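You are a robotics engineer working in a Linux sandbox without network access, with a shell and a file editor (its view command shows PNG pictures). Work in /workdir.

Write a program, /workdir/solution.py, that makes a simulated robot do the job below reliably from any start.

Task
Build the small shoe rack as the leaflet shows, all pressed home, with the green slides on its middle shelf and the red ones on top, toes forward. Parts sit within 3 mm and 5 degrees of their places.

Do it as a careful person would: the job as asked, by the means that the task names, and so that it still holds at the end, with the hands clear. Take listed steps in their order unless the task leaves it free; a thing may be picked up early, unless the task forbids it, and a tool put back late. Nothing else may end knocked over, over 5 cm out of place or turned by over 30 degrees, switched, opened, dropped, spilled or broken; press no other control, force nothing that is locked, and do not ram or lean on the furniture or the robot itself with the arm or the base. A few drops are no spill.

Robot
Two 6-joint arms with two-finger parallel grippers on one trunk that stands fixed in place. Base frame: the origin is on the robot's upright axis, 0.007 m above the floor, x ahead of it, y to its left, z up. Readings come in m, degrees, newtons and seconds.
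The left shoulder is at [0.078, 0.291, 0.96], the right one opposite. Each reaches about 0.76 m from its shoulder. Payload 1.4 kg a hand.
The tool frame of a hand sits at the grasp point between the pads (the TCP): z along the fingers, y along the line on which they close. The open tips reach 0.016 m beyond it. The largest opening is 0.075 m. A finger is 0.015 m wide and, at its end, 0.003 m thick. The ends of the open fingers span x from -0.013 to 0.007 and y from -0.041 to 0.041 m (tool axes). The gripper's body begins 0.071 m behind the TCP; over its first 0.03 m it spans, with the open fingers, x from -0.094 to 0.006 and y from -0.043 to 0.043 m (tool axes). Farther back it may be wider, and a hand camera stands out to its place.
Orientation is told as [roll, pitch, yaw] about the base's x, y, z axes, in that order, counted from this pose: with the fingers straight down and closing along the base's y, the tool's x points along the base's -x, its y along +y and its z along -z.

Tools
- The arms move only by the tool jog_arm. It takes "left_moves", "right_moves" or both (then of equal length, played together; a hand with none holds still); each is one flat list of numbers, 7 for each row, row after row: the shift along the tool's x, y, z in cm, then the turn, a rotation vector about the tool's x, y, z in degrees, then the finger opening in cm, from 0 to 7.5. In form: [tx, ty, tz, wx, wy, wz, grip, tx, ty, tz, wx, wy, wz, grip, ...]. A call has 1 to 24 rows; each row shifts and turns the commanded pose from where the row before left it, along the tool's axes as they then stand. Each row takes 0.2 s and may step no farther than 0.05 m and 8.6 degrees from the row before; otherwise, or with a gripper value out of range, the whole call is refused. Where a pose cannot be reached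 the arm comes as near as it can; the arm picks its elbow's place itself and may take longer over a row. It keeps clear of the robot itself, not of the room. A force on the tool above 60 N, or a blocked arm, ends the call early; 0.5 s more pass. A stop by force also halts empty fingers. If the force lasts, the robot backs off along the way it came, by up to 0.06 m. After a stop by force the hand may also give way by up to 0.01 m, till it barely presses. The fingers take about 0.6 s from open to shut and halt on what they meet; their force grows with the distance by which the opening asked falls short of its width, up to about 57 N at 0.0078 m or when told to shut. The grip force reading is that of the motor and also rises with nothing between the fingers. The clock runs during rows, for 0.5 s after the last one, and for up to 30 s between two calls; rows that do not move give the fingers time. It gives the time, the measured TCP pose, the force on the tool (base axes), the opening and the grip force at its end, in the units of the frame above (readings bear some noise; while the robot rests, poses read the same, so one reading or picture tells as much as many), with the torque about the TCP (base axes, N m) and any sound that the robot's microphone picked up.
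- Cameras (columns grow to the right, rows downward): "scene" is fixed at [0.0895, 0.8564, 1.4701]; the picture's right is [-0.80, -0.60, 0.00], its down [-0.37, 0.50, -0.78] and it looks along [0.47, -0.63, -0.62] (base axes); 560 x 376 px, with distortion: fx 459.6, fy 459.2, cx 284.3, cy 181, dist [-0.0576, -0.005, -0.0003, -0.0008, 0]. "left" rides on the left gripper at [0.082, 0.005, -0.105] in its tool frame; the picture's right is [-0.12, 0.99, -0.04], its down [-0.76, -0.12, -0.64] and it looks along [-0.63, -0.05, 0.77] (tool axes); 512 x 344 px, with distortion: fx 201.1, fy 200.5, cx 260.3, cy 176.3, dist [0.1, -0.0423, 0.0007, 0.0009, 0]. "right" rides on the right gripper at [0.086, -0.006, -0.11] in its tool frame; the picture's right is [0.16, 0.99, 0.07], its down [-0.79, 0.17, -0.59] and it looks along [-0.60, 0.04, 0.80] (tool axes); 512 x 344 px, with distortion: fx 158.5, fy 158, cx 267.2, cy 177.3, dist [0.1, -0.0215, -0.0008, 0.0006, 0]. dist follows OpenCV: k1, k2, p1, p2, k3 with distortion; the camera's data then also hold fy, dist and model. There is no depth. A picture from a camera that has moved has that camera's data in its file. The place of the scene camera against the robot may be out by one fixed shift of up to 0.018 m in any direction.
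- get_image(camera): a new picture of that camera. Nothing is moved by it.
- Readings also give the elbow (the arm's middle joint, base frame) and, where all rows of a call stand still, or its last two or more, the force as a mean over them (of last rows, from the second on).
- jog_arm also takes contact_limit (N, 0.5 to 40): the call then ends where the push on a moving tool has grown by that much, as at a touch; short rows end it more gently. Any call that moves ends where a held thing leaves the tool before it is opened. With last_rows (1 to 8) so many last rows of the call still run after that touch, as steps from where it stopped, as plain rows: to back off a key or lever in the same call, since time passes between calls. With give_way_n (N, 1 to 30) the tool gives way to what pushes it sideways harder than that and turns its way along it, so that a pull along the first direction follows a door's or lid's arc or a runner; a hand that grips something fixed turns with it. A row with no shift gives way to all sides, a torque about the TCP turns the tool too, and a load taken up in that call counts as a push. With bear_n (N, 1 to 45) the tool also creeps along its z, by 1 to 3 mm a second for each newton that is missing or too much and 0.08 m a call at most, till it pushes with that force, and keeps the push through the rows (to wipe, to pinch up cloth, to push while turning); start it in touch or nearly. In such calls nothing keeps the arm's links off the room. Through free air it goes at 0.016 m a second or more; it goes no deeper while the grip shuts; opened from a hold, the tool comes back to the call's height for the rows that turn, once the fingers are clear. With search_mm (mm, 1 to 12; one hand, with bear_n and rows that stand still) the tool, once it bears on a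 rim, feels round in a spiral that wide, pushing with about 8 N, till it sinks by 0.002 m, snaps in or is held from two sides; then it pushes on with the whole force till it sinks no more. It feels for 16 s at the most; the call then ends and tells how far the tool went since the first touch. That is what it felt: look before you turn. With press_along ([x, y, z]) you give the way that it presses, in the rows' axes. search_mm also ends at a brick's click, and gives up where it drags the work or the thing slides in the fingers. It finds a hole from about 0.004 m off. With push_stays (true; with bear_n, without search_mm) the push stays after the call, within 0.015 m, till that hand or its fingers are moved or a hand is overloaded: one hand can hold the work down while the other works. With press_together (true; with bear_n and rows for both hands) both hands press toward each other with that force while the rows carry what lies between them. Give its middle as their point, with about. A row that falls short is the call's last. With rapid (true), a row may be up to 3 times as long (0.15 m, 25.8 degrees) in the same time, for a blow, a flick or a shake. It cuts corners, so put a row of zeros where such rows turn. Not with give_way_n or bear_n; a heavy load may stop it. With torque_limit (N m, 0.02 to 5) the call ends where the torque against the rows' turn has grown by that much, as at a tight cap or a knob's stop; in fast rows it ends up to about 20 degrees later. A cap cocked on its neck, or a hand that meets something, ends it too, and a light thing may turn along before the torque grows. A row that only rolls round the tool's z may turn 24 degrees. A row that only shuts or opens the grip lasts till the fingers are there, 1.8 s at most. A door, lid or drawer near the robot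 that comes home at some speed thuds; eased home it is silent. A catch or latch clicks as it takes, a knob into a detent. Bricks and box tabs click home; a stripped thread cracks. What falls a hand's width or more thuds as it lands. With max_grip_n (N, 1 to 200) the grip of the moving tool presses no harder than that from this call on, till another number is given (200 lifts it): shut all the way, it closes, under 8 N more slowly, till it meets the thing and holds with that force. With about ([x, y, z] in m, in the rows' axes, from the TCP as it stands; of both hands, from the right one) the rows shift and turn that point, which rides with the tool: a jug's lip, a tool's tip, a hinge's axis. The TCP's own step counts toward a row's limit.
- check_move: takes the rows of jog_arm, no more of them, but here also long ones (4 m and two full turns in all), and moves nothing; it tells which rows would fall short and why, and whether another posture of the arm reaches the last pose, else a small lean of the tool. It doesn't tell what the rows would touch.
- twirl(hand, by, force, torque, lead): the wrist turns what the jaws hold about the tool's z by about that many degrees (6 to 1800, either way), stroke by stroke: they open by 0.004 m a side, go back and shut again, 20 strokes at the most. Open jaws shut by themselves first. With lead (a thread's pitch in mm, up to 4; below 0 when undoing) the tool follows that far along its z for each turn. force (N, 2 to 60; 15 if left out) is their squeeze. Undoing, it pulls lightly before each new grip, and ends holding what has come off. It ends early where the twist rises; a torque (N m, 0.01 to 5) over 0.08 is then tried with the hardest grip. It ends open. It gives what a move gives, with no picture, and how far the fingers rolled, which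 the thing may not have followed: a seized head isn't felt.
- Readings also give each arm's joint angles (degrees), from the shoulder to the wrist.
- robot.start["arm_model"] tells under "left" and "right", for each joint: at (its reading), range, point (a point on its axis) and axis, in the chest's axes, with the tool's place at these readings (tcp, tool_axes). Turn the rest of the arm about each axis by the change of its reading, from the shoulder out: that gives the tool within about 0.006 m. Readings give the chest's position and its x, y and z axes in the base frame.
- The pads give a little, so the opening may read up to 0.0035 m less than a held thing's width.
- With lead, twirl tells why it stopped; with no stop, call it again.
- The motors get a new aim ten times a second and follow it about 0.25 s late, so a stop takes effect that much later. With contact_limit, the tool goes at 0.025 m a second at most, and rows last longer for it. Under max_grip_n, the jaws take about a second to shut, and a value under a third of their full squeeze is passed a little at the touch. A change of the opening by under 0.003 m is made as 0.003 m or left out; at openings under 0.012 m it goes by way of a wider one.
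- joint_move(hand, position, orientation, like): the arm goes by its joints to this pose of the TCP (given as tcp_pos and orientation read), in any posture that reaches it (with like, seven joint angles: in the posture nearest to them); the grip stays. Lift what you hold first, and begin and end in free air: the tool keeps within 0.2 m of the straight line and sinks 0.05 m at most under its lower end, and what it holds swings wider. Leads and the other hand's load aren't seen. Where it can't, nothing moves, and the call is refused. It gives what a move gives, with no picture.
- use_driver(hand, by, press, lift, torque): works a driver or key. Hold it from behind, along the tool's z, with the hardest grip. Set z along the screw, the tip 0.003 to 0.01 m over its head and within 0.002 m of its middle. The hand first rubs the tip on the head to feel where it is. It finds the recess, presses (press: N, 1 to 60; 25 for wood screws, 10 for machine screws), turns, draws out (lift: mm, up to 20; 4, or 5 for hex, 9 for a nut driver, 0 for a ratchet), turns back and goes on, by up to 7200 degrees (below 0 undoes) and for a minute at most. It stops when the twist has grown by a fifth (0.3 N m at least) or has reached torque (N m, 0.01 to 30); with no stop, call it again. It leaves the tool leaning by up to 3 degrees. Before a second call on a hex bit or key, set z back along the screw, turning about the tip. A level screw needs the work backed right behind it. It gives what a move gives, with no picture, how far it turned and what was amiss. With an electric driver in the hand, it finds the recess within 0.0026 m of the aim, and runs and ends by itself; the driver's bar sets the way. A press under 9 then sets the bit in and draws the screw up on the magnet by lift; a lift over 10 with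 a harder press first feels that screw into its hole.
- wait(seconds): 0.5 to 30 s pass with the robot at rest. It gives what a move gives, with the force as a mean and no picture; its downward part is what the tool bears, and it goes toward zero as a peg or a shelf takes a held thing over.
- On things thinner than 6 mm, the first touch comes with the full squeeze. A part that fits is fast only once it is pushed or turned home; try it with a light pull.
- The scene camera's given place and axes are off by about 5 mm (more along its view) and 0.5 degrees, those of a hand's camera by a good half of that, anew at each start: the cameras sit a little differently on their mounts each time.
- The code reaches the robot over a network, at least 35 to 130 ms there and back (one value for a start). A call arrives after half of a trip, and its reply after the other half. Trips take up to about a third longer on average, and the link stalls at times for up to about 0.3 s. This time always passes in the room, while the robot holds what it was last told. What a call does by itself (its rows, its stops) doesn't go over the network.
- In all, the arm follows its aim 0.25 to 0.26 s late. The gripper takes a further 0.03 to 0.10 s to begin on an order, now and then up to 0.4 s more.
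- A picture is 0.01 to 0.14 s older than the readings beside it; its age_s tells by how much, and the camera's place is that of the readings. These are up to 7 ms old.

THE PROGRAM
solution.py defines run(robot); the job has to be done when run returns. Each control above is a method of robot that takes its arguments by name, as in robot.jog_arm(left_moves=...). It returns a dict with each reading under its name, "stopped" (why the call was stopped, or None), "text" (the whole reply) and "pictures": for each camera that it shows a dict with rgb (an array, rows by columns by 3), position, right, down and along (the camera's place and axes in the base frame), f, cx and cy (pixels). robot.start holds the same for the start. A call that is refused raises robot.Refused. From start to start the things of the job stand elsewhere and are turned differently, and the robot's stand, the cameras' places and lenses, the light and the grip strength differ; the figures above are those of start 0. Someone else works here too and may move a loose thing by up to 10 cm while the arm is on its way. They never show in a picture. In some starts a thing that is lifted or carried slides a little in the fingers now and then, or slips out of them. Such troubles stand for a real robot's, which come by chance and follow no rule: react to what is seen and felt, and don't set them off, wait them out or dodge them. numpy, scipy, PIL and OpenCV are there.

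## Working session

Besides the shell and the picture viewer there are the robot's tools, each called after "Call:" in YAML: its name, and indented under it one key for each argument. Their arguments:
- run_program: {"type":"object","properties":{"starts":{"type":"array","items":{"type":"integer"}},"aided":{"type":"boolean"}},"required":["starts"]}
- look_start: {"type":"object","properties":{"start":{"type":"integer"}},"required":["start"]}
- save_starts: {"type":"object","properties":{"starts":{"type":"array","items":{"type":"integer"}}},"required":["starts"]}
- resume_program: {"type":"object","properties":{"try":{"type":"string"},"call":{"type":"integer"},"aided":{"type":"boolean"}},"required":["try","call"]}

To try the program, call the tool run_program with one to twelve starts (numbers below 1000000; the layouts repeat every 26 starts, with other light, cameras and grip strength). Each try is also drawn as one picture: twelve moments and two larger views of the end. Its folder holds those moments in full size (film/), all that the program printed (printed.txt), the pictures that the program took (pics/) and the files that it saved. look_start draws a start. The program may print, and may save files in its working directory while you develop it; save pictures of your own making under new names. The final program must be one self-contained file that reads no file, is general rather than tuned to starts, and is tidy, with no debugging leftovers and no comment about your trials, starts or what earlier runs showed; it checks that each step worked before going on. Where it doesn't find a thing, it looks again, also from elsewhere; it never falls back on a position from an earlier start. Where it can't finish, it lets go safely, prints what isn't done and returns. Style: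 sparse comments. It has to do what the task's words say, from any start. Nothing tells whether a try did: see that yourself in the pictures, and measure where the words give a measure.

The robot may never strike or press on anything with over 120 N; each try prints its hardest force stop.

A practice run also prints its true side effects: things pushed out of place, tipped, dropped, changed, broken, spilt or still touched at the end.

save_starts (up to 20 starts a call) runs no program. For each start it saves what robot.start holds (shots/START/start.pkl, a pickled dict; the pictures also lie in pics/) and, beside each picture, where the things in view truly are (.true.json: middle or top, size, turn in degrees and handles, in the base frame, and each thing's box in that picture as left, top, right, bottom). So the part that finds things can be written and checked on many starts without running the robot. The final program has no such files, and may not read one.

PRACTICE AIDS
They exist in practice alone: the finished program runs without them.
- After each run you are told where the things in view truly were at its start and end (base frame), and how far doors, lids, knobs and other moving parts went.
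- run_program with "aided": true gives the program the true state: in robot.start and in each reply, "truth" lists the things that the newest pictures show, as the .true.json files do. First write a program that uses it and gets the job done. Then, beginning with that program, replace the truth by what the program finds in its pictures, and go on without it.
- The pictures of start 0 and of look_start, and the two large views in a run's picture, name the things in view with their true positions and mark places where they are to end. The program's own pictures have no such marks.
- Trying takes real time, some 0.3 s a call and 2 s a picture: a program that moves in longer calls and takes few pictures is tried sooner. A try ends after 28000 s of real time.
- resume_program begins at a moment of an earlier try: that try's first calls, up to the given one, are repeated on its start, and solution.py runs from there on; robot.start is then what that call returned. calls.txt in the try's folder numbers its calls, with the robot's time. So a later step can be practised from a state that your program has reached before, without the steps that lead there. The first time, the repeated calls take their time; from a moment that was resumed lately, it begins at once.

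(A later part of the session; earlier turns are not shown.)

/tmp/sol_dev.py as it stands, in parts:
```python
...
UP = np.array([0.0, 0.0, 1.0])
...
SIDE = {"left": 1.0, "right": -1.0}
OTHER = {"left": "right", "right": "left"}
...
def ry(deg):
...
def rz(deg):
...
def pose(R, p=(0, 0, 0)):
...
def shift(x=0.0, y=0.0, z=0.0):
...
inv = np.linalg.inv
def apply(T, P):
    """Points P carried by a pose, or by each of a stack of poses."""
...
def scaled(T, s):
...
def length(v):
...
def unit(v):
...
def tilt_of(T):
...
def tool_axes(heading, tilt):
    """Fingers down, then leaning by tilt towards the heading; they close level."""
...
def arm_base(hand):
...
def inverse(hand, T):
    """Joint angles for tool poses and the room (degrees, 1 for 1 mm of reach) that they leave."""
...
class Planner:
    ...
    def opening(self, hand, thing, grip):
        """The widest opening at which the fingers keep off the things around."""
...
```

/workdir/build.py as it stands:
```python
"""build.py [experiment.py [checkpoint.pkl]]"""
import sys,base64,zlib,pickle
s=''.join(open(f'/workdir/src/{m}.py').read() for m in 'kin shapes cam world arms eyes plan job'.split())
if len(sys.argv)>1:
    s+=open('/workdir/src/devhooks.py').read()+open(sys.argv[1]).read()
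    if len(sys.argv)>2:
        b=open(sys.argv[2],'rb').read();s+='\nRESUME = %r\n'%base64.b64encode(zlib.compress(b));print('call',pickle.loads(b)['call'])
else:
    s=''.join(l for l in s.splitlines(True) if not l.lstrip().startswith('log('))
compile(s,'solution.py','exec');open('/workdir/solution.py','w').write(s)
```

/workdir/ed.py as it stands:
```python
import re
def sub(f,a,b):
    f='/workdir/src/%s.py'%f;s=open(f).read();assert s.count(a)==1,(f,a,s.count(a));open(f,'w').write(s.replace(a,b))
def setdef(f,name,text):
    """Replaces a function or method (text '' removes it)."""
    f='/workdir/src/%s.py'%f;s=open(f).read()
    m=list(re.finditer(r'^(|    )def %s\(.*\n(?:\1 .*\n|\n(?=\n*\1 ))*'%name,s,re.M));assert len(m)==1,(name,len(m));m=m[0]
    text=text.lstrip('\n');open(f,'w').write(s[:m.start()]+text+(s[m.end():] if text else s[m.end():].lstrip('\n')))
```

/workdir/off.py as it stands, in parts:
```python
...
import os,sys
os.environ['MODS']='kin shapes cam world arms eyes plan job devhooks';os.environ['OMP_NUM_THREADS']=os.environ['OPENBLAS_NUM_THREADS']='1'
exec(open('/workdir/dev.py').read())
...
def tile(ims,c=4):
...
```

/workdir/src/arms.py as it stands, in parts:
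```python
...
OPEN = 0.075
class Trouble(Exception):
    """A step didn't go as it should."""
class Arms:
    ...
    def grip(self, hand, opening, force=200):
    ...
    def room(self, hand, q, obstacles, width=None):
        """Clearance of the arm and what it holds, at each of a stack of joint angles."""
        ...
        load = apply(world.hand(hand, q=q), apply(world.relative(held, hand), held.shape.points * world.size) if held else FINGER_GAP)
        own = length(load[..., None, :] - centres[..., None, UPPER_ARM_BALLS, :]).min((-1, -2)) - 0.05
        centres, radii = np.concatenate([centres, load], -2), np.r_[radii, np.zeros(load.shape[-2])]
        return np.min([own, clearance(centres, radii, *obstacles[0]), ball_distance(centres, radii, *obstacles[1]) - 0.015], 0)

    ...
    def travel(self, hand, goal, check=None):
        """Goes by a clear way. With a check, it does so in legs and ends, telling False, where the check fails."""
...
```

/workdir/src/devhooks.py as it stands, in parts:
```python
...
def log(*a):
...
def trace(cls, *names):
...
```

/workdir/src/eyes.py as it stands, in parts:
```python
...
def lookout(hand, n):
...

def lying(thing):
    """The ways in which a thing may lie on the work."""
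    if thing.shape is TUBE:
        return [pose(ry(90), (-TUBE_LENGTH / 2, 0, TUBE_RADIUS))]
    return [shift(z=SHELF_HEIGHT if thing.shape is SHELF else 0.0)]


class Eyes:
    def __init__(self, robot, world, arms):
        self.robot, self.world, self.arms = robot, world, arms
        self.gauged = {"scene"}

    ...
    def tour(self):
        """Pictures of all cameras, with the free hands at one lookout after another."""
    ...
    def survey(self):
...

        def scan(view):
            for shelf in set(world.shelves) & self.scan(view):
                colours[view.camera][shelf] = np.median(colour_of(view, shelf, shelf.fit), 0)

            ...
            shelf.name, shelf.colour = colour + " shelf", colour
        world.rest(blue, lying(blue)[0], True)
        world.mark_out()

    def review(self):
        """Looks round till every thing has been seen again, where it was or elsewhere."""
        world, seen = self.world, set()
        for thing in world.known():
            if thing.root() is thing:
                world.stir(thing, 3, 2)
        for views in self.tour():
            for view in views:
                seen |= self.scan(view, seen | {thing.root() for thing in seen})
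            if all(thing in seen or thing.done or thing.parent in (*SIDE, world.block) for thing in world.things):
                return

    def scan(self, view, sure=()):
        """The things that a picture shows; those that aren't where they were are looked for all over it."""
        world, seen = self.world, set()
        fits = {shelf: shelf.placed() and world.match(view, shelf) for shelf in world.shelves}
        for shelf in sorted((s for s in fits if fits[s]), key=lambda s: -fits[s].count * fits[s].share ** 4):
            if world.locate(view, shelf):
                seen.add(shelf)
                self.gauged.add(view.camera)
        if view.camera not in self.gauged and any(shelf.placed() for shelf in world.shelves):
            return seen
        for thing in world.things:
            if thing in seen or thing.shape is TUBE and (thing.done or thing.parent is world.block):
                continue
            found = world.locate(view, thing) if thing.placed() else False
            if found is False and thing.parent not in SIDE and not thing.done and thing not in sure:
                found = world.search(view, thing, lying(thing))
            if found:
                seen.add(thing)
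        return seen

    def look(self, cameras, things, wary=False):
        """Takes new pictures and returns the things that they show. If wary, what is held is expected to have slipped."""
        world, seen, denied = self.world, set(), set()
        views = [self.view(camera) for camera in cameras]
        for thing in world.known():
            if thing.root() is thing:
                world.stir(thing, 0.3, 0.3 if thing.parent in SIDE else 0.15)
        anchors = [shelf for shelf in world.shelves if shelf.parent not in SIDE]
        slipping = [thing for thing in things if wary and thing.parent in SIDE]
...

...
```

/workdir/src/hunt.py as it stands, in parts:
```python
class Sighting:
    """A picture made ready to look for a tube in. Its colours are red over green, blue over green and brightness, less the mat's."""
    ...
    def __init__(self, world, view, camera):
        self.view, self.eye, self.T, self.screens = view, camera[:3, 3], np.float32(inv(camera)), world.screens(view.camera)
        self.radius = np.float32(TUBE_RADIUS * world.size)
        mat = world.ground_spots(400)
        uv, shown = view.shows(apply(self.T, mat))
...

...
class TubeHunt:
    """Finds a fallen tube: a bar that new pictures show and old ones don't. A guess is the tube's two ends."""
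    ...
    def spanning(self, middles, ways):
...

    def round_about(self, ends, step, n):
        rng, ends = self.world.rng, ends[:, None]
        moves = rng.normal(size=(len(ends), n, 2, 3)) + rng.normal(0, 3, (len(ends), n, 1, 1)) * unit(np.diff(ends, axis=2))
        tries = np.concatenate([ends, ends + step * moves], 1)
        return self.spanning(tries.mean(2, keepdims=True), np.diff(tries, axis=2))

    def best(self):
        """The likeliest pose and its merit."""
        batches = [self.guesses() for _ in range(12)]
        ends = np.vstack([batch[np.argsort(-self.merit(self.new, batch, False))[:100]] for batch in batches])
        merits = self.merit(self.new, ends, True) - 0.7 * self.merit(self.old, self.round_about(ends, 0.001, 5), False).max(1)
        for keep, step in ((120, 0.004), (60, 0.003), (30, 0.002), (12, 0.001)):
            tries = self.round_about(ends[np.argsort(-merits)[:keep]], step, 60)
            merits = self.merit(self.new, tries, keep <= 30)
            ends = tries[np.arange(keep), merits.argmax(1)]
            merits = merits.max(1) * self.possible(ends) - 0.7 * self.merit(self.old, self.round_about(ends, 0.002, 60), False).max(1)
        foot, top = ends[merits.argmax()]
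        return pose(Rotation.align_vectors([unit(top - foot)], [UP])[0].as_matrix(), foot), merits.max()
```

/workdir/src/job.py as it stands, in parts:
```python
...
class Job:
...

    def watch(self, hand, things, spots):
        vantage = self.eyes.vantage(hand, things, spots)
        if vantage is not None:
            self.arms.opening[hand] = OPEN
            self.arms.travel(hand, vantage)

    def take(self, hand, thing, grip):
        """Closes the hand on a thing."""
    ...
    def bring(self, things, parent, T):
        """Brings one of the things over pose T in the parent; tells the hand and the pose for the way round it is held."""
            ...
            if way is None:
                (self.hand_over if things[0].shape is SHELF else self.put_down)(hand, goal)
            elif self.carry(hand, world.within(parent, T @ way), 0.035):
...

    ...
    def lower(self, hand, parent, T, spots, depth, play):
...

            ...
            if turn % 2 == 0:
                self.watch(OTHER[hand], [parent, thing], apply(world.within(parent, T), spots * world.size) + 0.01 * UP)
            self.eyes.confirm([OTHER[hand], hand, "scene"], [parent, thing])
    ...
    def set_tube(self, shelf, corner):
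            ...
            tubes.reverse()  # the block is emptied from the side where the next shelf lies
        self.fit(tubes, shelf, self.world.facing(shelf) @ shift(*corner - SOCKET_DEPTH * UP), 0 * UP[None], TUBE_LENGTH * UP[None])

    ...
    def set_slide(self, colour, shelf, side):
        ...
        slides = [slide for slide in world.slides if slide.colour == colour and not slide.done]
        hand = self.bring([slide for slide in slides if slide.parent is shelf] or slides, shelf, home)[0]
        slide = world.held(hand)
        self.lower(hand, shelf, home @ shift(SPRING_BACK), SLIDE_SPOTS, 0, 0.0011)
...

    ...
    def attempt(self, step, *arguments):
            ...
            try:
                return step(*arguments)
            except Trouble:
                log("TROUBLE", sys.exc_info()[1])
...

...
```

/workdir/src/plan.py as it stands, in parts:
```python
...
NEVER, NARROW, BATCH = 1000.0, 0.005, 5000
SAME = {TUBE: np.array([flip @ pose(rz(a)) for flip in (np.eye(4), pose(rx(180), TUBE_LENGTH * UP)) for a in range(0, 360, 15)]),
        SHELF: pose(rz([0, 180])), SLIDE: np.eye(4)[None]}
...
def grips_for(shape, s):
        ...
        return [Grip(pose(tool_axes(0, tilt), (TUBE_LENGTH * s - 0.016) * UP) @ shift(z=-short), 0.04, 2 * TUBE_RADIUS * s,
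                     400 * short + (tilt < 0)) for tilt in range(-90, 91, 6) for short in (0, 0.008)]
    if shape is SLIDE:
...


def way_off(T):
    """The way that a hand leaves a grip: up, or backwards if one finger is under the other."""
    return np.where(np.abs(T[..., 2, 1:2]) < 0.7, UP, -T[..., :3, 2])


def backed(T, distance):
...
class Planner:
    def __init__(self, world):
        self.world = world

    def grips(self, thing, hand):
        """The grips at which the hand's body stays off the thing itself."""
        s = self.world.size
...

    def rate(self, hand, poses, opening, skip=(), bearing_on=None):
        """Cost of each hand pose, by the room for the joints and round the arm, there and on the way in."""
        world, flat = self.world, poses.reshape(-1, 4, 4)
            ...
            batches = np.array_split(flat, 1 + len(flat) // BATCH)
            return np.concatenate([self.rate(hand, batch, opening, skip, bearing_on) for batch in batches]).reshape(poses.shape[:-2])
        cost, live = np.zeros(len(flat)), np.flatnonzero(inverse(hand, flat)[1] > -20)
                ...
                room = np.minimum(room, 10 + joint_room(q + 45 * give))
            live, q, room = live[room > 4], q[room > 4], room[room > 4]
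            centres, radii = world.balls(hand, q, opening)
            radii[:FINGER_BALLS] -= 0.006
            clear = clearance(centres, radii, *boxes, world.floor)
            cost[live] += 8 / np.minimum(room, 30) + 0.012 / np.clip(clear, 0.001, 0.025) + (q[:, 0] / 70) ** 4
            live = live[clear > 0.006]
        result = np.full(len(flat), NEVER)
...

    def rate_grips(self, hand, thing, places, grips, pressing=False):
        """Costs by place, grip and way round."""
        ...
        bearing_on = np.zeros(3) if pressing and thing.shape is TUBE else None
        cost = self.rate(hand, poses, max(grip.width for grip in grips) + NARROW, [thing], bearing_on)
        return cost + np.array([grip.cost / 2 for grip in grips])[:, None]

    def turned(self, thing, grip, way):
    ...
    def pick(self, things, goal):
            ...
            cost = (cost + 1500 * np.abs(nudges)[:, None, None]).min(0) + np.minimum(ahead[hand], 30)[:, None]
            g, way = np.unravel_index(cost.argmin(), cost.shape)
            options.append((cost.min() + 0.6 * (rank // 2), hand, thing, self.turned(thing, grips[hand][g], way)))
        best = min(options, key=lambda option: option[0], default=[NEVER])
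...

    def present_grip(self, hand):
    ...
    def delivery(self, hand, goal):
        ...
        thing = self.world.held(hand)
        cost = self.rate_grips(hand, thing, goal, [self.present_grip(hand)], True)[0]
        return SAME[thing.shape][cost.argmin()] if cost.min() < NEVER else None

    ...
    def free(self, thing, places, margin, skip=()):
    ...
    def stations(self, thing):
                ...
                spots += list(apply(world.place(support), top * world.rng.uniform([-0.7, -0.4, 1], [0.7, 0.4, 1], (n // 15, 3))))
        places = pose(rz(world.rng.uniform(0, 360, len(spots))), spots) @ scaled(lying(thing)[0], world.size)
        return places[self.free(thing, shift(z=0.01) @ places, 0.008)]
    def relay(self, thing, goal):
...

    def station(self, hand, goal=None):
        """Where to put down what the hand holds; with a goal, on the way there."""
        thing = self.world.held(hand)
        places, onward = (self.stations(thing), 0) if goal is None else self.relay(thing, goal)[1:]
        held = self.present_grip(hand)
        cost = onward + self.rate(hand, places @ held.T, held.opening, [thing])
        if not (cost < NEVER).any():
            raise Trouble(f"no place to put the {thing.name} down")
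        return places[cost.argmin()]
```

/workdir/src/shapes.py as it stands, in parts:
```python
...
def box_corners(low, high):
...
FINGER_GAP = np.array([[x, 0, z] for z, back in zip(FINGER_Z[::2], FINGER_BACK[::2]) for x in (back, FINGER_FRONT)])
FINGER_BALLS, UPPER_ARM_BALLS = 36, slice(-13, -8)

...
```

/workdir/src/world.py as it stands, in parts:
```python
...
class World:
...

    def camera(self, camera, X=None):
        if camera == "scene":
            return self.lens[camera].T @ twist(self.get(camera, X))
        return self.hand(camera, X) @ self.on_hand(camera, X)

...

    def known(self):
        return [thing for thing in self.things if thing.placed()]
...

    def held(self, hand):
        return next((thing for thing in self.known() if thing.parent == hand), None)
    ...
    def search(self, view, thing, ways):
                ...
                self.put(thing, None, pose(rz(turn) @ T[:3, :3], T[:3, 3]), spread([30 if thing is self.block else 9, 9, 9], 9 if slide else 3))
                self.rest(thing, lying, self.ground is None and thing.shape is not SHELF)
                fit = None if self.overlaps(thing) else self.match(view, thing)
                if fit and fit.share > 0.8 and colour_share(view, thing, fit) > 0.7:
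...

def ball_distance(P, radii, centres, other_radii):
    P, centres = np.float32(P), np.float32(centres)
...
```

```bash
cd /workdir && python - <<'E'
from ed import *
# hunt
sub('hunt','''        self.view, self.eye, self.T, self.screens = view, camera[:3, 3], np.float32(inv(camera)), world.screens(view.camera)
        self.radius = np.float32(TUBE_RADIUS * world.size)
''','''        self.view, self.eye, self.T, self.radius = view, camera[:3, 3], np.float32(inv(camera)), np.float32(TUBE_RADIUS * world.size)
        self.screens = world.screens(view.camera, world.fallen())
''')
setdef('hunt','round_about','''
    def round_about(self, ends, step, n):
        rng, ends = self.world.rng, ends[:, None]
        way = unit(np.diff(ends, axis=2))
        moves = rng.normal(size=(len(ends), n, 2, 3)) + rng.normal(0, 3, (len(ends), n, 1, 1)) * way
        tries = np.concatenate([ends, ends + step * moves * (1 - way ** 2 * UP)], 1)
        return self.spanning(tries.mean(2, keepdims=True), np.diff(tries, axis=2))

    def staleness(self, ends, step, n):
        """How much of a guess's merit the old pictures have, too; that doesn't speak against a tube in the block."""
        outside = box_distance(apply(inv(self.world.place(self.world.block)), ends), BLOCK.boxes[0] * self.world.size).min(1) > 0
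        leaning = np.abs(ends[:, 0, 2] - ends[:, 1, 2]) < 0.95 * self.long
        return 0.7 * (outside | leaning) * self.merit(self.old, self.round_about(ends, step, n), False).max(1)
''')
sub('hunt','0.7 * self.merit(self.old, self.round_about(ends, 0.001, 5), False).max(1)','self.staleness(ends, 0.001, 5)')
sub('hunt','0.7 * self.merit(self.old, self.round_about(ends, 0.002, 60), False).max(1)','self.staleness(ends, 0.002, 60)')
sub('hunt','''        return pose(Rotation.align_vectors([unit(top - foot)], [UP])[0].as_matrix(), foot), merits.max()
''','''        x, y, z = unit(top - foot)
        return pose(rz(np.degrees(np.arctan2(y, x))) @ ry(np.degrees(np.arctan2(np.hypot(x, y), z))), foot), merits.max()
''')
# world
sub('world','''    def held(self''','''    def fallen(self):
        return [tube for tube in self.tubes if tube.parent is None]

    def held(self''')
sub('world','''    def camera(self, camera, X=None):''','''    def camera(self, camera, X=None, q=None):''')
sub('world','return self.hand(camera, X) @','return self.hand(camera, X, q) @')
sub('world','''def ball_distance(''','''def self_distance(P, radii, upper_arm):
    """Least distance of each set of balls from the arms' bases and from an upper arm."""
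    start, way = upper_arm[..., :1, :], upper_arm[..., -1:, :] - upper_arm[..., :1, :]
    t = np.clip(((P - start) * way).sum(-1) / (way * way).sum(-1), 0, 1)
    from_base = np.maximum(np.abs(P) - arm_base("left"), [-1, -1, 0])
    return (np.minimum(length(P - start - t[..., None] * way) - 0.042, length(from_base) - 0.067) - radii).min(-1)


def ball_distance(''')
sub('shapes','FINGER_BALLS, UPPER_ARM_BALLS = 36, slice(-13, -8)','FINGER_BALLS, HAND_BALLS, UPPER_ARM_BALLS = 36, slice(-13), slice(-13, -8)')
sub('world','''                self.rest(thing, lying, self.ground is None and thing.shape is not SHELF)
''','''                if self.ground is None or not slide:
                    self.rest(thing, lying, self.ground is None and thing.shape is not SHELF)
''')
# arms
sub('arms','''        own = length(load[..., None, :] - centres[..., None, UPPER_ARM_BALLS, :]).min((-1, -2)) - 0.05
        centres, radii = np.concatenate([centres, load], -2), np.r_[radii, np.zeros(load.shape[-2])]
''','''        centres, radii = np.concatenate([load, centres], -2), np.r_[np.zeros(load.shape[-2]), radii]
        own = self_distance(centres[..., HAND_BALLS, :], radii[HAND_BALLS], centres[..., UPPER_ARM_BALLS, :])
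''')
sub('arms','np.min([own, clearance','np.min([2 * own, clearance')
# eyes
sub('eyes','''def lying(thing):
    """The ways in which a thing may lie on the work."""
    if thing.shape is TUBE:
        return [pose(ry(90), (-TUBE_LENGTH / 2, 0, TUBE_RADIUS))]
    return [shift(z=SHELF_HEIGHT if thing.shape is SHELF else 0.0)]
''','''def lying(thing):
    """How a thing lies on the work."""
    if thing.shape is TUBE:
        return pose(ry(90), (-TUBE_LENGTH / 2, 0, TUBE_RADIUS))
    return shift(z=SHELF_HEIGHT if thing.shape is SHELF else 0.0)
''')
sub('eyes','lying(blue)[0]','lying(blue)');sub('plan','lying(thing)[0]','lying(thing)')
sub('eyes','self.gauged = {"scene"}','self.gauged, self.first_views = {"scene"}, []')
sub('eyes','''        def scan(view):
''','''        def scan(view):
            self.first_views.append((view, world.q.get(view.camera)))
''')
setdef('eyes','review','''
    def review(self):
        """Looks round till every thing has been seen again, where it was or elsewhere."""
        world, seen, sightings = self.world, set(), []
        for thing in world.known():
            if thing.root() is thing:
                world.stir(thing, 3, 2)
        for views in self.tour():
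            for view in views:
                seen |= self.scan(view, seen | {thing.root() for thing in seen})
                sightings.append(Sighting(world, view, world.camera(view.camera)))
            if all(thing in seen and world.vagueness(thing) < 0.003 or thing.done or thing.parent in (*SIDE, world.block) for thing in world.things):
                break
        for tube in world.fallen():
            self.hunt(tube, sightings)

    def hunt(self, tube, sightings):
        """Takes a closer look at where a fallen tube seems to lie, till that place stands the test."""
        world, middle = self.world, np.zeros(3)
        old = [Sighting(world, view, world.camera(view.camera, q=q)) for view, q in self.first_views]
        for _ in range(5):
            tube.T = None
            T, merit = TubeHunt(world, old, sightings).best()
            spots = apply(T, np.outer([0, 0.5, 1], TUBE_LENGTH * world.size * UP))
            log("hunt", merit, spots[1], tilt_of(T))
            if merit < 0.15:
                return
            world.put(tube, None, T, spread(0.5, 0.5))
            world.loosen(tube, spread([2, 2, 4], 2), pose(T[:3, :3], spots[1]))
            if length(spots[1] - middle) < 0.02:
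                return
            middle = spots[1]
            shelf = min(filter(Thing.placed, world.shelves), key=lambda shelf: length(world.place(shelf)[:3, 3] - middle))
            for hand in (hand for hand in SIDE if not world.held(hand)):
                with contextlib.suppress(Trouble):
                    self.watch(hand, [shelf, tube], spots)
                    view = self.view(hand)
                    world.locate(view, shelf)
                    sightings += 2 * [Sighting(world, view, world.camera(hand))]
                    self.arms.travel(hand, lookout(hand, 4))
''')
sub('eyes','''            if thing in seen or thing.shape is TUBE and (thing.done or thing.parent is world.block):
''','''            if thing in seen or thing.shape is TUBE and (thing.done or thing.parent in (None, world.block)):
''')
sub('eyes','''                found = world.search(view, thing, lying(thing))
''','''                found = thing.shape is not TUBE and world.search(view, thing, self.ways(thing))
''')
sub('eyes','''    def look(self''','''    def ways(self, thing):
        """How a thing may lie. Once the job has begun, a slide may have fallen on a shelf."""
        world, heights = self.world, {0.0}
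        if thing.shape is SLIDE and world.ground is not None:
            heights |= {SHELF_HEIGHT + n * STOREY * shelf.done for n, shelf in enumerate(world.shelves)}
        return [shift(z=height) @ lying(thing) for height in sorted(heights)]

    def look(self''')
s=open('src/eyes.py').read()+'''
    def watch(self, hand, things, spots):
        vantage = self.vantage(hand, things, spots)
        if vantage is not None:
            self.arms.opening[hand] = OPEN
            self.arms.travel(hand, vantage)
''';open('src/eyes.py','w').write(s)
setdef('job','watch','');s=open('src/job.py').read().replace('self.watch(','self.eyes.watch(');open('src/job.py','w').write(s)
sub('world','''    def known(self''','''    def vagueness(self, thing):
        """How far off a thing's place beside the first shelf may be."""
        return np.sqrt(np.trace(self.doubt(lambda X: self.relative(thing, self.shelves[0], X)[:, :3, 3])) / 3 + 1e-12)

    def known(self''')
E
sed -n '/def park/,/def take/p' src/job.py; grep -n "class Shape" -A45 src/shapes.py
```

```text
    def park(self, hand):
        carried = self.world.held(OTHER[hand])
        goal = (RAISED if carried and carried.shape is SHELF else PARKED)[hand]
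        if gap(self.world.hand(hand), goal)[0] > 0.03:
            self.arms.opening[hand] = OPEN
            self.arms.travel(hand, goal)

    def take(self, hand, thing, grip):
97:class Shape:
98-    """Edges to look for, and boxes (low, high corner) that hide or stop other things."""
99-
100-    def __init__(self, pieces, step, inset, boxes, pattern=None):
101-        self.pieces, self.step, self.inset, self.pattern = pieces, step, inset, pattern
102-        self.boxes = np.array(boxes, float)
103-        self.middle = (self.boxes[:, 0].min(0) + self.boxes[:, 1].max(0)) / 2
104-        grids = [combinations(*[np.linspace(a, b, int((b - a) / 0.03) + 2) for a, b in box.T]) for box in self.boxes]
105-        self.points = np.vstack([np.stack(g, 1) for g in grids])
106-        marks = self.points if pattern is None else pattern[:, :3]
107-        self.marks = marks[np.random.default_rng(0).permutation(len(marks))[:40]]
108-
109-    def edges(self, eye, squash=1.0):
110-        if self.pattern is not None and eye[2] > 0.12 * length(eye):
111-            return self.pattern
112-        return silhouette([piece * [1, squash, 1] for piece in self.pieces], eye, self.step)
113-
114-
115-PLATE_BOX = [[*-SHELF_HALF, -SKIRT], [*SHELF_HALF, 0]]
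116-BLOCK_BOX = [[*-BLOCK_HALF, 0], [*BLOCK_HALF, BLOCK_HEIGHT]]
117-BOSS = np.vstack([ring(BOSS_RADIUS, 0), ring(BOSS_RADIUS, -SHELF_HEIGHT)])
118-SHELF = Shape([box_corners(*PLATE_BOX)] + [c + BOSS for c in CORNERS], 0.003, 0.0035,
119-              [PLATE_BOX] + [[c - [0.011, 0.011, SHELF_HEIGHT], c + [0.011, 0.011, 0]] for c in CORNERS], shelf_pattern())
120-TUBE = Shape([np.vstack([ring(TUBE_RADIUS, 0), ring(TUBE_RADIUS, TUBE_LENGTH)])], 0.002, 0.002,
121-             [[[-0.0075, -0.0075, 0], [0.0075, 0.0075, TUBE_LENGTH]]])
122-BLOCK = Shape([box_corners(*BLOCK_BOX)], 0.003, 0.004, [BLOCK_BOX])
123-SLIDE = Shape(slide_pieces(), 0.0025, 0.005, [[[-SLIDE_HALF, -0.022, 0], [SLIDE_HALF, 0.022, SOLE]],
124-                                             [[STRAP[0], -0.027, 0], [STRAP[1], 0.027, 0.032]],
125-                                             [[STRAP[0], -0.018, 0], [STRAP[1], 0.018, SLIDE_HEIGHT]]])
126-
127-# A finger's sections along the tool's z: where its back edge lies and how thick it is at its front.
128-FINGER_Z = np.array([-0.072, -0.056, -0.040, -0.020, -0.008, 0.0, 0.007, 0.013, 0.016])
129-FINGER_BACK = np.array([-0.068, -0.056, -0.0437, -0.0304, -0.023, -0.0178, -0.0114, -0.0059, -0.002])
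130-FINGER_THICK = np.array([0.029, 0.028, 0.0198, 0.0111, 0.0069, 0.0057, 0.0045, 0.0034, 0.003])
131-FINGER_FRONT = 0.005
132-FINGERTIP = np.array([0.003, 0, 0.016])
133-FINGER_GAP = np.array([[x, 0, z] for z, back in zip(FINGER_Z[::2], FINGER_BACK[::2]) for x in (back, FINGER_FRONT)])
134-FINGER_BALLS, HAND_BALLS, UPPER_ARM_BALLS = 36, slice(-13), slice(-13, -8)
135-
136-
137-def finger_edges(width):
138-    z = np.linspace(-0.039, 0.0125, 24)
139-    rows = []
140-    for side in (1, -1):
141-        back = np.stack([np.interp(z, FINGER_Z, FINGER_BACK), 0 * z + side * width / 2, z], 1)
142-        outer = np.stack([0 * z + FINGER_FRONT, side * (width / 2 + np.interp(z, FINGER_Z, FINGER_THICK)), z], 1)
```

```bash
cd /workdir && python - <<'E'
from ed import *
sub('eyes','''        for tube in world.fallen():
            self.hunt(tube, sightings)
''','''        for slide in (slide for slide in world.slides if slide.placed() and slide.parent is None):
            T = world.place(slide)
            top = world.top(T[:3, 3] + 0.01 * UP)
            if abs(T[2, 3] - top) < 0.006 and tilt_of(T) < 7:
                world.rest(slide, shift(z=(top - world.floor) / world.size), False)
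        for tube in world.fallen():
            self.hunt(tube, sightings)
''')
sub('plan','''400 * short + (tilt < 0)) for tilt in range(-90, 91, 6) for short in (0, 0.008)]''',
 '''cost + (tilt < 0)) for tilt in range(-90, 91, 6) for short, cost in ((0, 0), (0.008, 3.2), (0.011, 14))]''')
sub('plan','''    """The way that a hand leaves a grip: up, or backwards if one finger is under the other."""
    return np.where(np.abs(T[..., 2, 1:2]) < 0.7,''','''    """The way that a hand leaves a grip: up, or backwards if one finger is much lower than the other."""
    return np.where(np.abs(T[..., 2, 1:2]) < 0.4,''')
sub('plan','''        self.world = world

''','''        self.world = world
        self.whim = 0.0  # chance's part in a choice, so that what has failed isn't tried for ever

''')
sub('plan','''skip=(), bearing_on=None):
        """Cost of each hand pose, by the room for the joints and round the arm, there and on the way in."""''','''skip=(), bearing_on=None, margin=1.0):
        """Cost of each hand pose, by the room for the joints and round the arm, there and on the way in."""''')
sub('plan','opening, skip, bearing_on) for','opening, skip, bearing_on, margin) for')
sub('plan','live, q, room = live[room > 4], q[room > 4], room[room > 4]','live, q, room = (a[room > 4 * margin] for a in (live, q, room))')
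sub('plan','''            clear = clearance(centres, radii, *boxes, world.floor)
''','''            own = self_distance(centres[:, HAND_BALLS], radii[HAND_BALLS], centres[:, UPPER_ARM_BALLS])
            clear = np.minimum(clearance(centres, radii, *boxes, world.floor), own)
''')
sub('plan','live = live[clear > 0.006]','live = live[clear > 0.006 * margin]')
sub('plan','grips, pressing=False):','grips, pressing=False, margin=1.0):')
sub('plan','''[thing], bearing_on)
        return cost + np.array([grip.cost / 2 for grip in grips])[:, None]''','''[thing], bearing_on, margin)
        return cost + np.array([grip.cost / 2 for grip in grips])[:, None]''')
sub('plan','''            g, way = np.unravel_index(cost.argmin(), cost.shape)
''','''            cost += self.whim * self.world.rng.normal(3, 1, cost.shape)
            g, way = np.unravel_index(cost.argmin(), cost.shape)
''')
sub('plan','[self.present_grip(hand)], True)[0]','[self.present_grip(hand)], True, 0.4)[0]')
setdef('plan','onward','''
    def onward(self, hand, thing, goal, count):
        """The best grips for the goal, also if they come out a little off, and their costs. The last resort is one to hand back from."""
        grips, goals = self.grips(thing, hand), goal @ shift(*np.outer([1, 1, 0], [0, -0.005, 0.005, -0.005, 0.005]) * [[1, 1, 1, 0, 0], [0, 0, 0, 1, 1], [0] * 5])
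        costs = self.rate_grips(hand, thing, goals, grips, True).min(-1)
        costs = np.where(costs[0] < NEVER, np.minimum(costs, costs[0] + 8).mean(0), [50 + grip.cost for grip in grips])
        best = np.argsort(costs)[:count]
        return [grips[g] for g in best], costs[best]
''')
sub('plan','shift(*np.outer([1, 1, 0], [0, -0.005, 0.005, -0.005, 0.005]) * [[1, 1, 1, 0, 0], [0, 0, 0, 1, 1], [0] * 5])','shift(*0.005 * np.array([[0, 1, -1, 0, 0], [0, 0, 0, 1, -1]]))')
setdef('plan','meeting','''
    def offers(self, hand):
        """Places in free air where the hand can hold out what it has: a shelf level, a tube roughly so."""
        world, thing, held = self.world, self.world.held(hand), self.present_grip(hand)
        *spot, heading, tilt = world.rng.uniform([0.22, -0.4, 0.14, -180, 0], [0.6, 0.4, 0.42, 180, 75], (60000, 5)).T
        turns = rz(heading) if thing.shape is SHELF else tool_axes(heading, tilt) @ held.T[:3, :3].T
        places = shift(z=world.floor) @ shift(*spot) @ pose(turns)
        fit = (inverse(hand, places @ held.T)[1] > 10) & (apply(places, box_corners(*thing.shape.boxes[0]))[..., 0].min(1) > 0.15)
        places = places[fit & ((np.abs(places[:, 2, 2]) < 0.7) | (thing.shape is SHELF))]
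        return places[self.free(thing, places, 0.03)][:500 if thing.shape is SHELF else 150]

    def meeting(self, giver, goal):
        """Where one hand holds a thing out, and the grip with which the other takes it."""
        world, taker = self.world, OTHER[giver]
        thing, held, places = world.held(giver), self.present_grip(giver), self.offers(giver)
        grips, ahead = self.onward(taker, thing, goal, 70 if thing.shape is SHELF else 14)
        poses = scaled(SAME[thing.shape], world.size) @ np.array([grip.T for grip in grips])[:, None]
        balls = {hand: hand_balls(0.04, world.mount[hand][:3, 3]) for hand in SIDE}
        apart = ball_distance(apply(poses, balls[taker][:, :3]), balls[taker][:, 3], apply(held.T, balls[giver][:, :3]), balls[giver][:, 3])
        cost = self.rate_grips(taker, thing, places, grips) + ahead[:, None] + NEVER * (apart < 0.015) + 0.2 / np.clip(apart, 0.015, 0.06)
        cost += (self.rate(giver, places @ held.T, held.opening, [thing]) + ~self.free(thing, places, 0.05))[:, None, None]
        for k, g, way in zip(*np.unravel_index(np.argsort(cost, None)[:(cost < NEVER).sum()], cost.shape)):
            theirs = world.balls(giver, world.joints_for(giver, backed(places[k] @ held.T, [0, 0.04]))[0], 0.04)
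            ours = world.balls(taker, world.joints_for(taker, backed(places[k] @ poses[g, way], [0, 0.05]))[0], 0.04)
            if ball_distance(*ours, theirs[0].reshape(-1, 3), np.tile(theirs[1], 2)).min() > min(0.03, 0.8 * apart[g, way]):
                return places[k], self.turned(thing, grips[g], way)
        raise Trouble("the hands can't meet")
''')
setdef('plan','rate_grips','''
    def rate_grips(self, hand, thing, places, grips, pressing=False, margin=1.0):
        """Costs by place, grip and way round."""
        turns = scaled(SAME[thing.shape], self.world.size)
        poses = places[..., None, None, :, :] @ turns @ np.array([grip.T for grip in grips])[:, None]
        bearing_on = np.zeros(3) if pressing and thing.shape is TUBE else None
        cost = self.rate(hand, poses, max(grip.width for grip in grips) + NARROW, [thing], bearing_on, margin)
        askew = 25 * poses[..., 2, 1] ** 2 * (thing.shape is TUBE)
        return cost + askew + np.array([grip.cost / 2 for grip in grips])[:, None]
''')
setdef('plan','station','''
    def station(self, hand, goal=None):
        """Where to put down what the hand holds; with a goal, on the way there. What can't be laid flat is set on one end."""
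        thing, held = self.world.held(hand), self.present_grip(hand)
        places, onward = (self.stations(thing), 0) if goal is None else self.relay(thing, goal)[1:]
        for tip in [np.eye(3)] + [turn(way * deg) for deg in (20, 45) for turn in (ry, rx) for way in (1, -1)]:
            lift = -apply(lying(thing) @ pose(tip), thing.shape.points)[:, 2].min() * self.world.size
            tipped = shift(z=lift) @ places @ pose(tip)
            cost = onward + self.rate(hand, tipped @ held.T, held.opening, [thing])
            if (cost < NEVER).any():
                return tipped[cost.argmin()]
        raise Trouble(f"no place to put the {thing.name} down")
''')
sub('job','(self.hand_over if things[0].shape is SHELF else self.put_down)','(self.put_down if things[0].shape is SLIDE else self.hand_over)')
sub('job','''        self.fit(tubes, shelf,''','''        if self.failures < 5:
            tubes = self.world.fallen() or tubes
        self.fit(tubes, shelf,''')
sub('job','''        hand = self.bring([slide for slide in slides if slide.parent is shelf] or slides, shelf, home)[0]
''','''        aloft = [slide for slide in slides if slide.placed() and world.place(slide)[2, 3] > world.floor + STOREY]
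        hand = self.bring(aloft or slides, shelf, home)[0]
''')
sub('job','''            try:
                return step(*arguments)''','''            self.planner.whim = max(self.failures - 1, 0) / 2
            try:
                return step(*arguments)''')
import re
for f in ('build.py','off.py','mock.py'):
    s=open(f).read().replace('world arms eyes','world arms hunt eyes');open(f,'w').write(s)
E
cat mockall.sh; python mock.py 1 6 & python mock.py 32 27; wait
```

```text
cd /workdir; python mock.py 0 2 4 6 8 10 12 14 16 18 20 22 24 > /tmp/m0 2>/tmp/e0 & python mock.py 1 3 5 7 9 11 13 15 17 19 21 23 25 > /tmp/m1 2>/tmp/e1; wait; sort -n /tmp/m0 /tmp/m1; tail -n 4 /tmp/e0 /tmp/e1
1 l53 (27N) r29 l23 r17 l14 r90 | l14 l37 | r24 r52 | l71 (25N) r41 l42 r29 | | r14 l89 | l52 | r0 l52 | | | 502s sim 45s cpu
32 l23 r29 l11 r11 l17 | l14 l25 | r40 l25 | l30 r29 l24 r29 | | r14 l89 | l48 | r-20 l40 | | | 490s sim 75s cpu
6 l23 r29 l11 r11 l17 | l14 l25 | r32 l37 | l30 r29 l24 r29 | | r14 l89 | l48 | r-20 l40 | | | 493s sim 69s cpu
27 l53 (27N) r29 l23 r17 l14 r90 | l14 l37 | r24 r52 | l71 (25N) r47 l41 r29 | | r14 l89 | l52 | r14 l52 | | | 502s sim 47s cpu
```

```bash
cd /workdir && wc -l src/*.py && cat x1.py && cat drop.py && cat build.py && cat mockall.sh
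```

```text
   225 src/arms.py
   167 src/cam.py
   103 src/devhooks.py
   235 src/eyes.py
   104 src/hunt.py
   348 src/job.py
   197 src/kin.py
   243 src/plan.py
   183 src/shapes.py
   481 src/world.py
  2286 total
FIRST, LAST = 0, 18
def run(robot):
    trace(Job, 'take', 'watch', 'release', 'hand_over', 'put_down', 'draw_back')
    olower = Job.lower
    def lower(j, *a):
        checkpoint(j, 's%d' % n); return olower(j, *a)
    Job.lower = lower; n = -1
    try:
        job = dev_job(robot)
        for n, (name, f, a) in list(enumerate(job.steps()))[FIRST:LAST]:
            checkpoint(job, n); log('STEP', n, name); job.attempt(f, *a)
        checkpoint(job, LAST); job.let_go(); print('DONE')
    except Exception as e: log(traceback.format_exc()); print('FAILED at', n, repr(e)); job.let_go()
    print([l.split('TROUBLE')[1].strip()[:50] for l in open('log.txt') if 'TROUBLE' in l][:8])
    finish()
DROP = dict(rows=None)
def arm_drops():
    osend = Arms.send
    def send(a, paths, *r, **k):
        h = next(iter(paths)); th = a.world.held(h)
        if DROP['rows'] is None or not th or a.opening[h] or r or k: return osend(a, paths, *r, **k)
        p = np.asarray(paths[h])
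        if len(p) <= DROP['rows']: DROP['rows'] -= len(p); return osend(a, paths)
        n, DROP['rows'] = DROP['rows'], None
        if n: osend(a, {h: p[:n]})
        a.opening[h] = min(th.girth + 0.03, OPEN); osend(a, {h: p[n:n + 2]}); a.opening[h] = 0; osend(a, {h: [a.aim[h]]})
        log('DROPPED', th.name, a.world.hand(h)[:3, 3]); raise Trouble('test drop')
    Arms.send = send
"""build.py [experiment.py [checkpoint.pkl]]"""
import sys,base64,zlib,pickle
s=''.join(open(f'/workdir/src/{m}.py').read() for m in 'kin shapes cam world arms hunt eyes plan job'.split())
if len(sys.argv)>1:
    s+=open('/workdir/src/devhooks.py').read()+open(sys.argv[1]).read()
    if len(sys.argv)>2:
        b=open(sys.argv[2],'rb').read();s+='\nRESUME = %r\n'%base64.b64encode(zlib.compress(b));print('call',pickle.loads(b)['call'])
else:
    s=''.join(l for l in s.splitlines(True) if not l.lstrip().startswith('log('))
compile(s,'solution.py','exec');open('/workdir/solution.py','w').write(s)
cd /workdir; python mock.py 0 2 4 6 8 10 12 14 16 18 20 22 24 > /tmp/m0 2>/tmp/e0 & python mock.py 1 3 5 7 9 11 13 15 17 19 21 23 25 > /tmp/m1 2>/tmp/e1; wait; sort -n /tmp/m0 /tmp/m1; tail -n 4 /tmp/e0 /tmp/e1
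```

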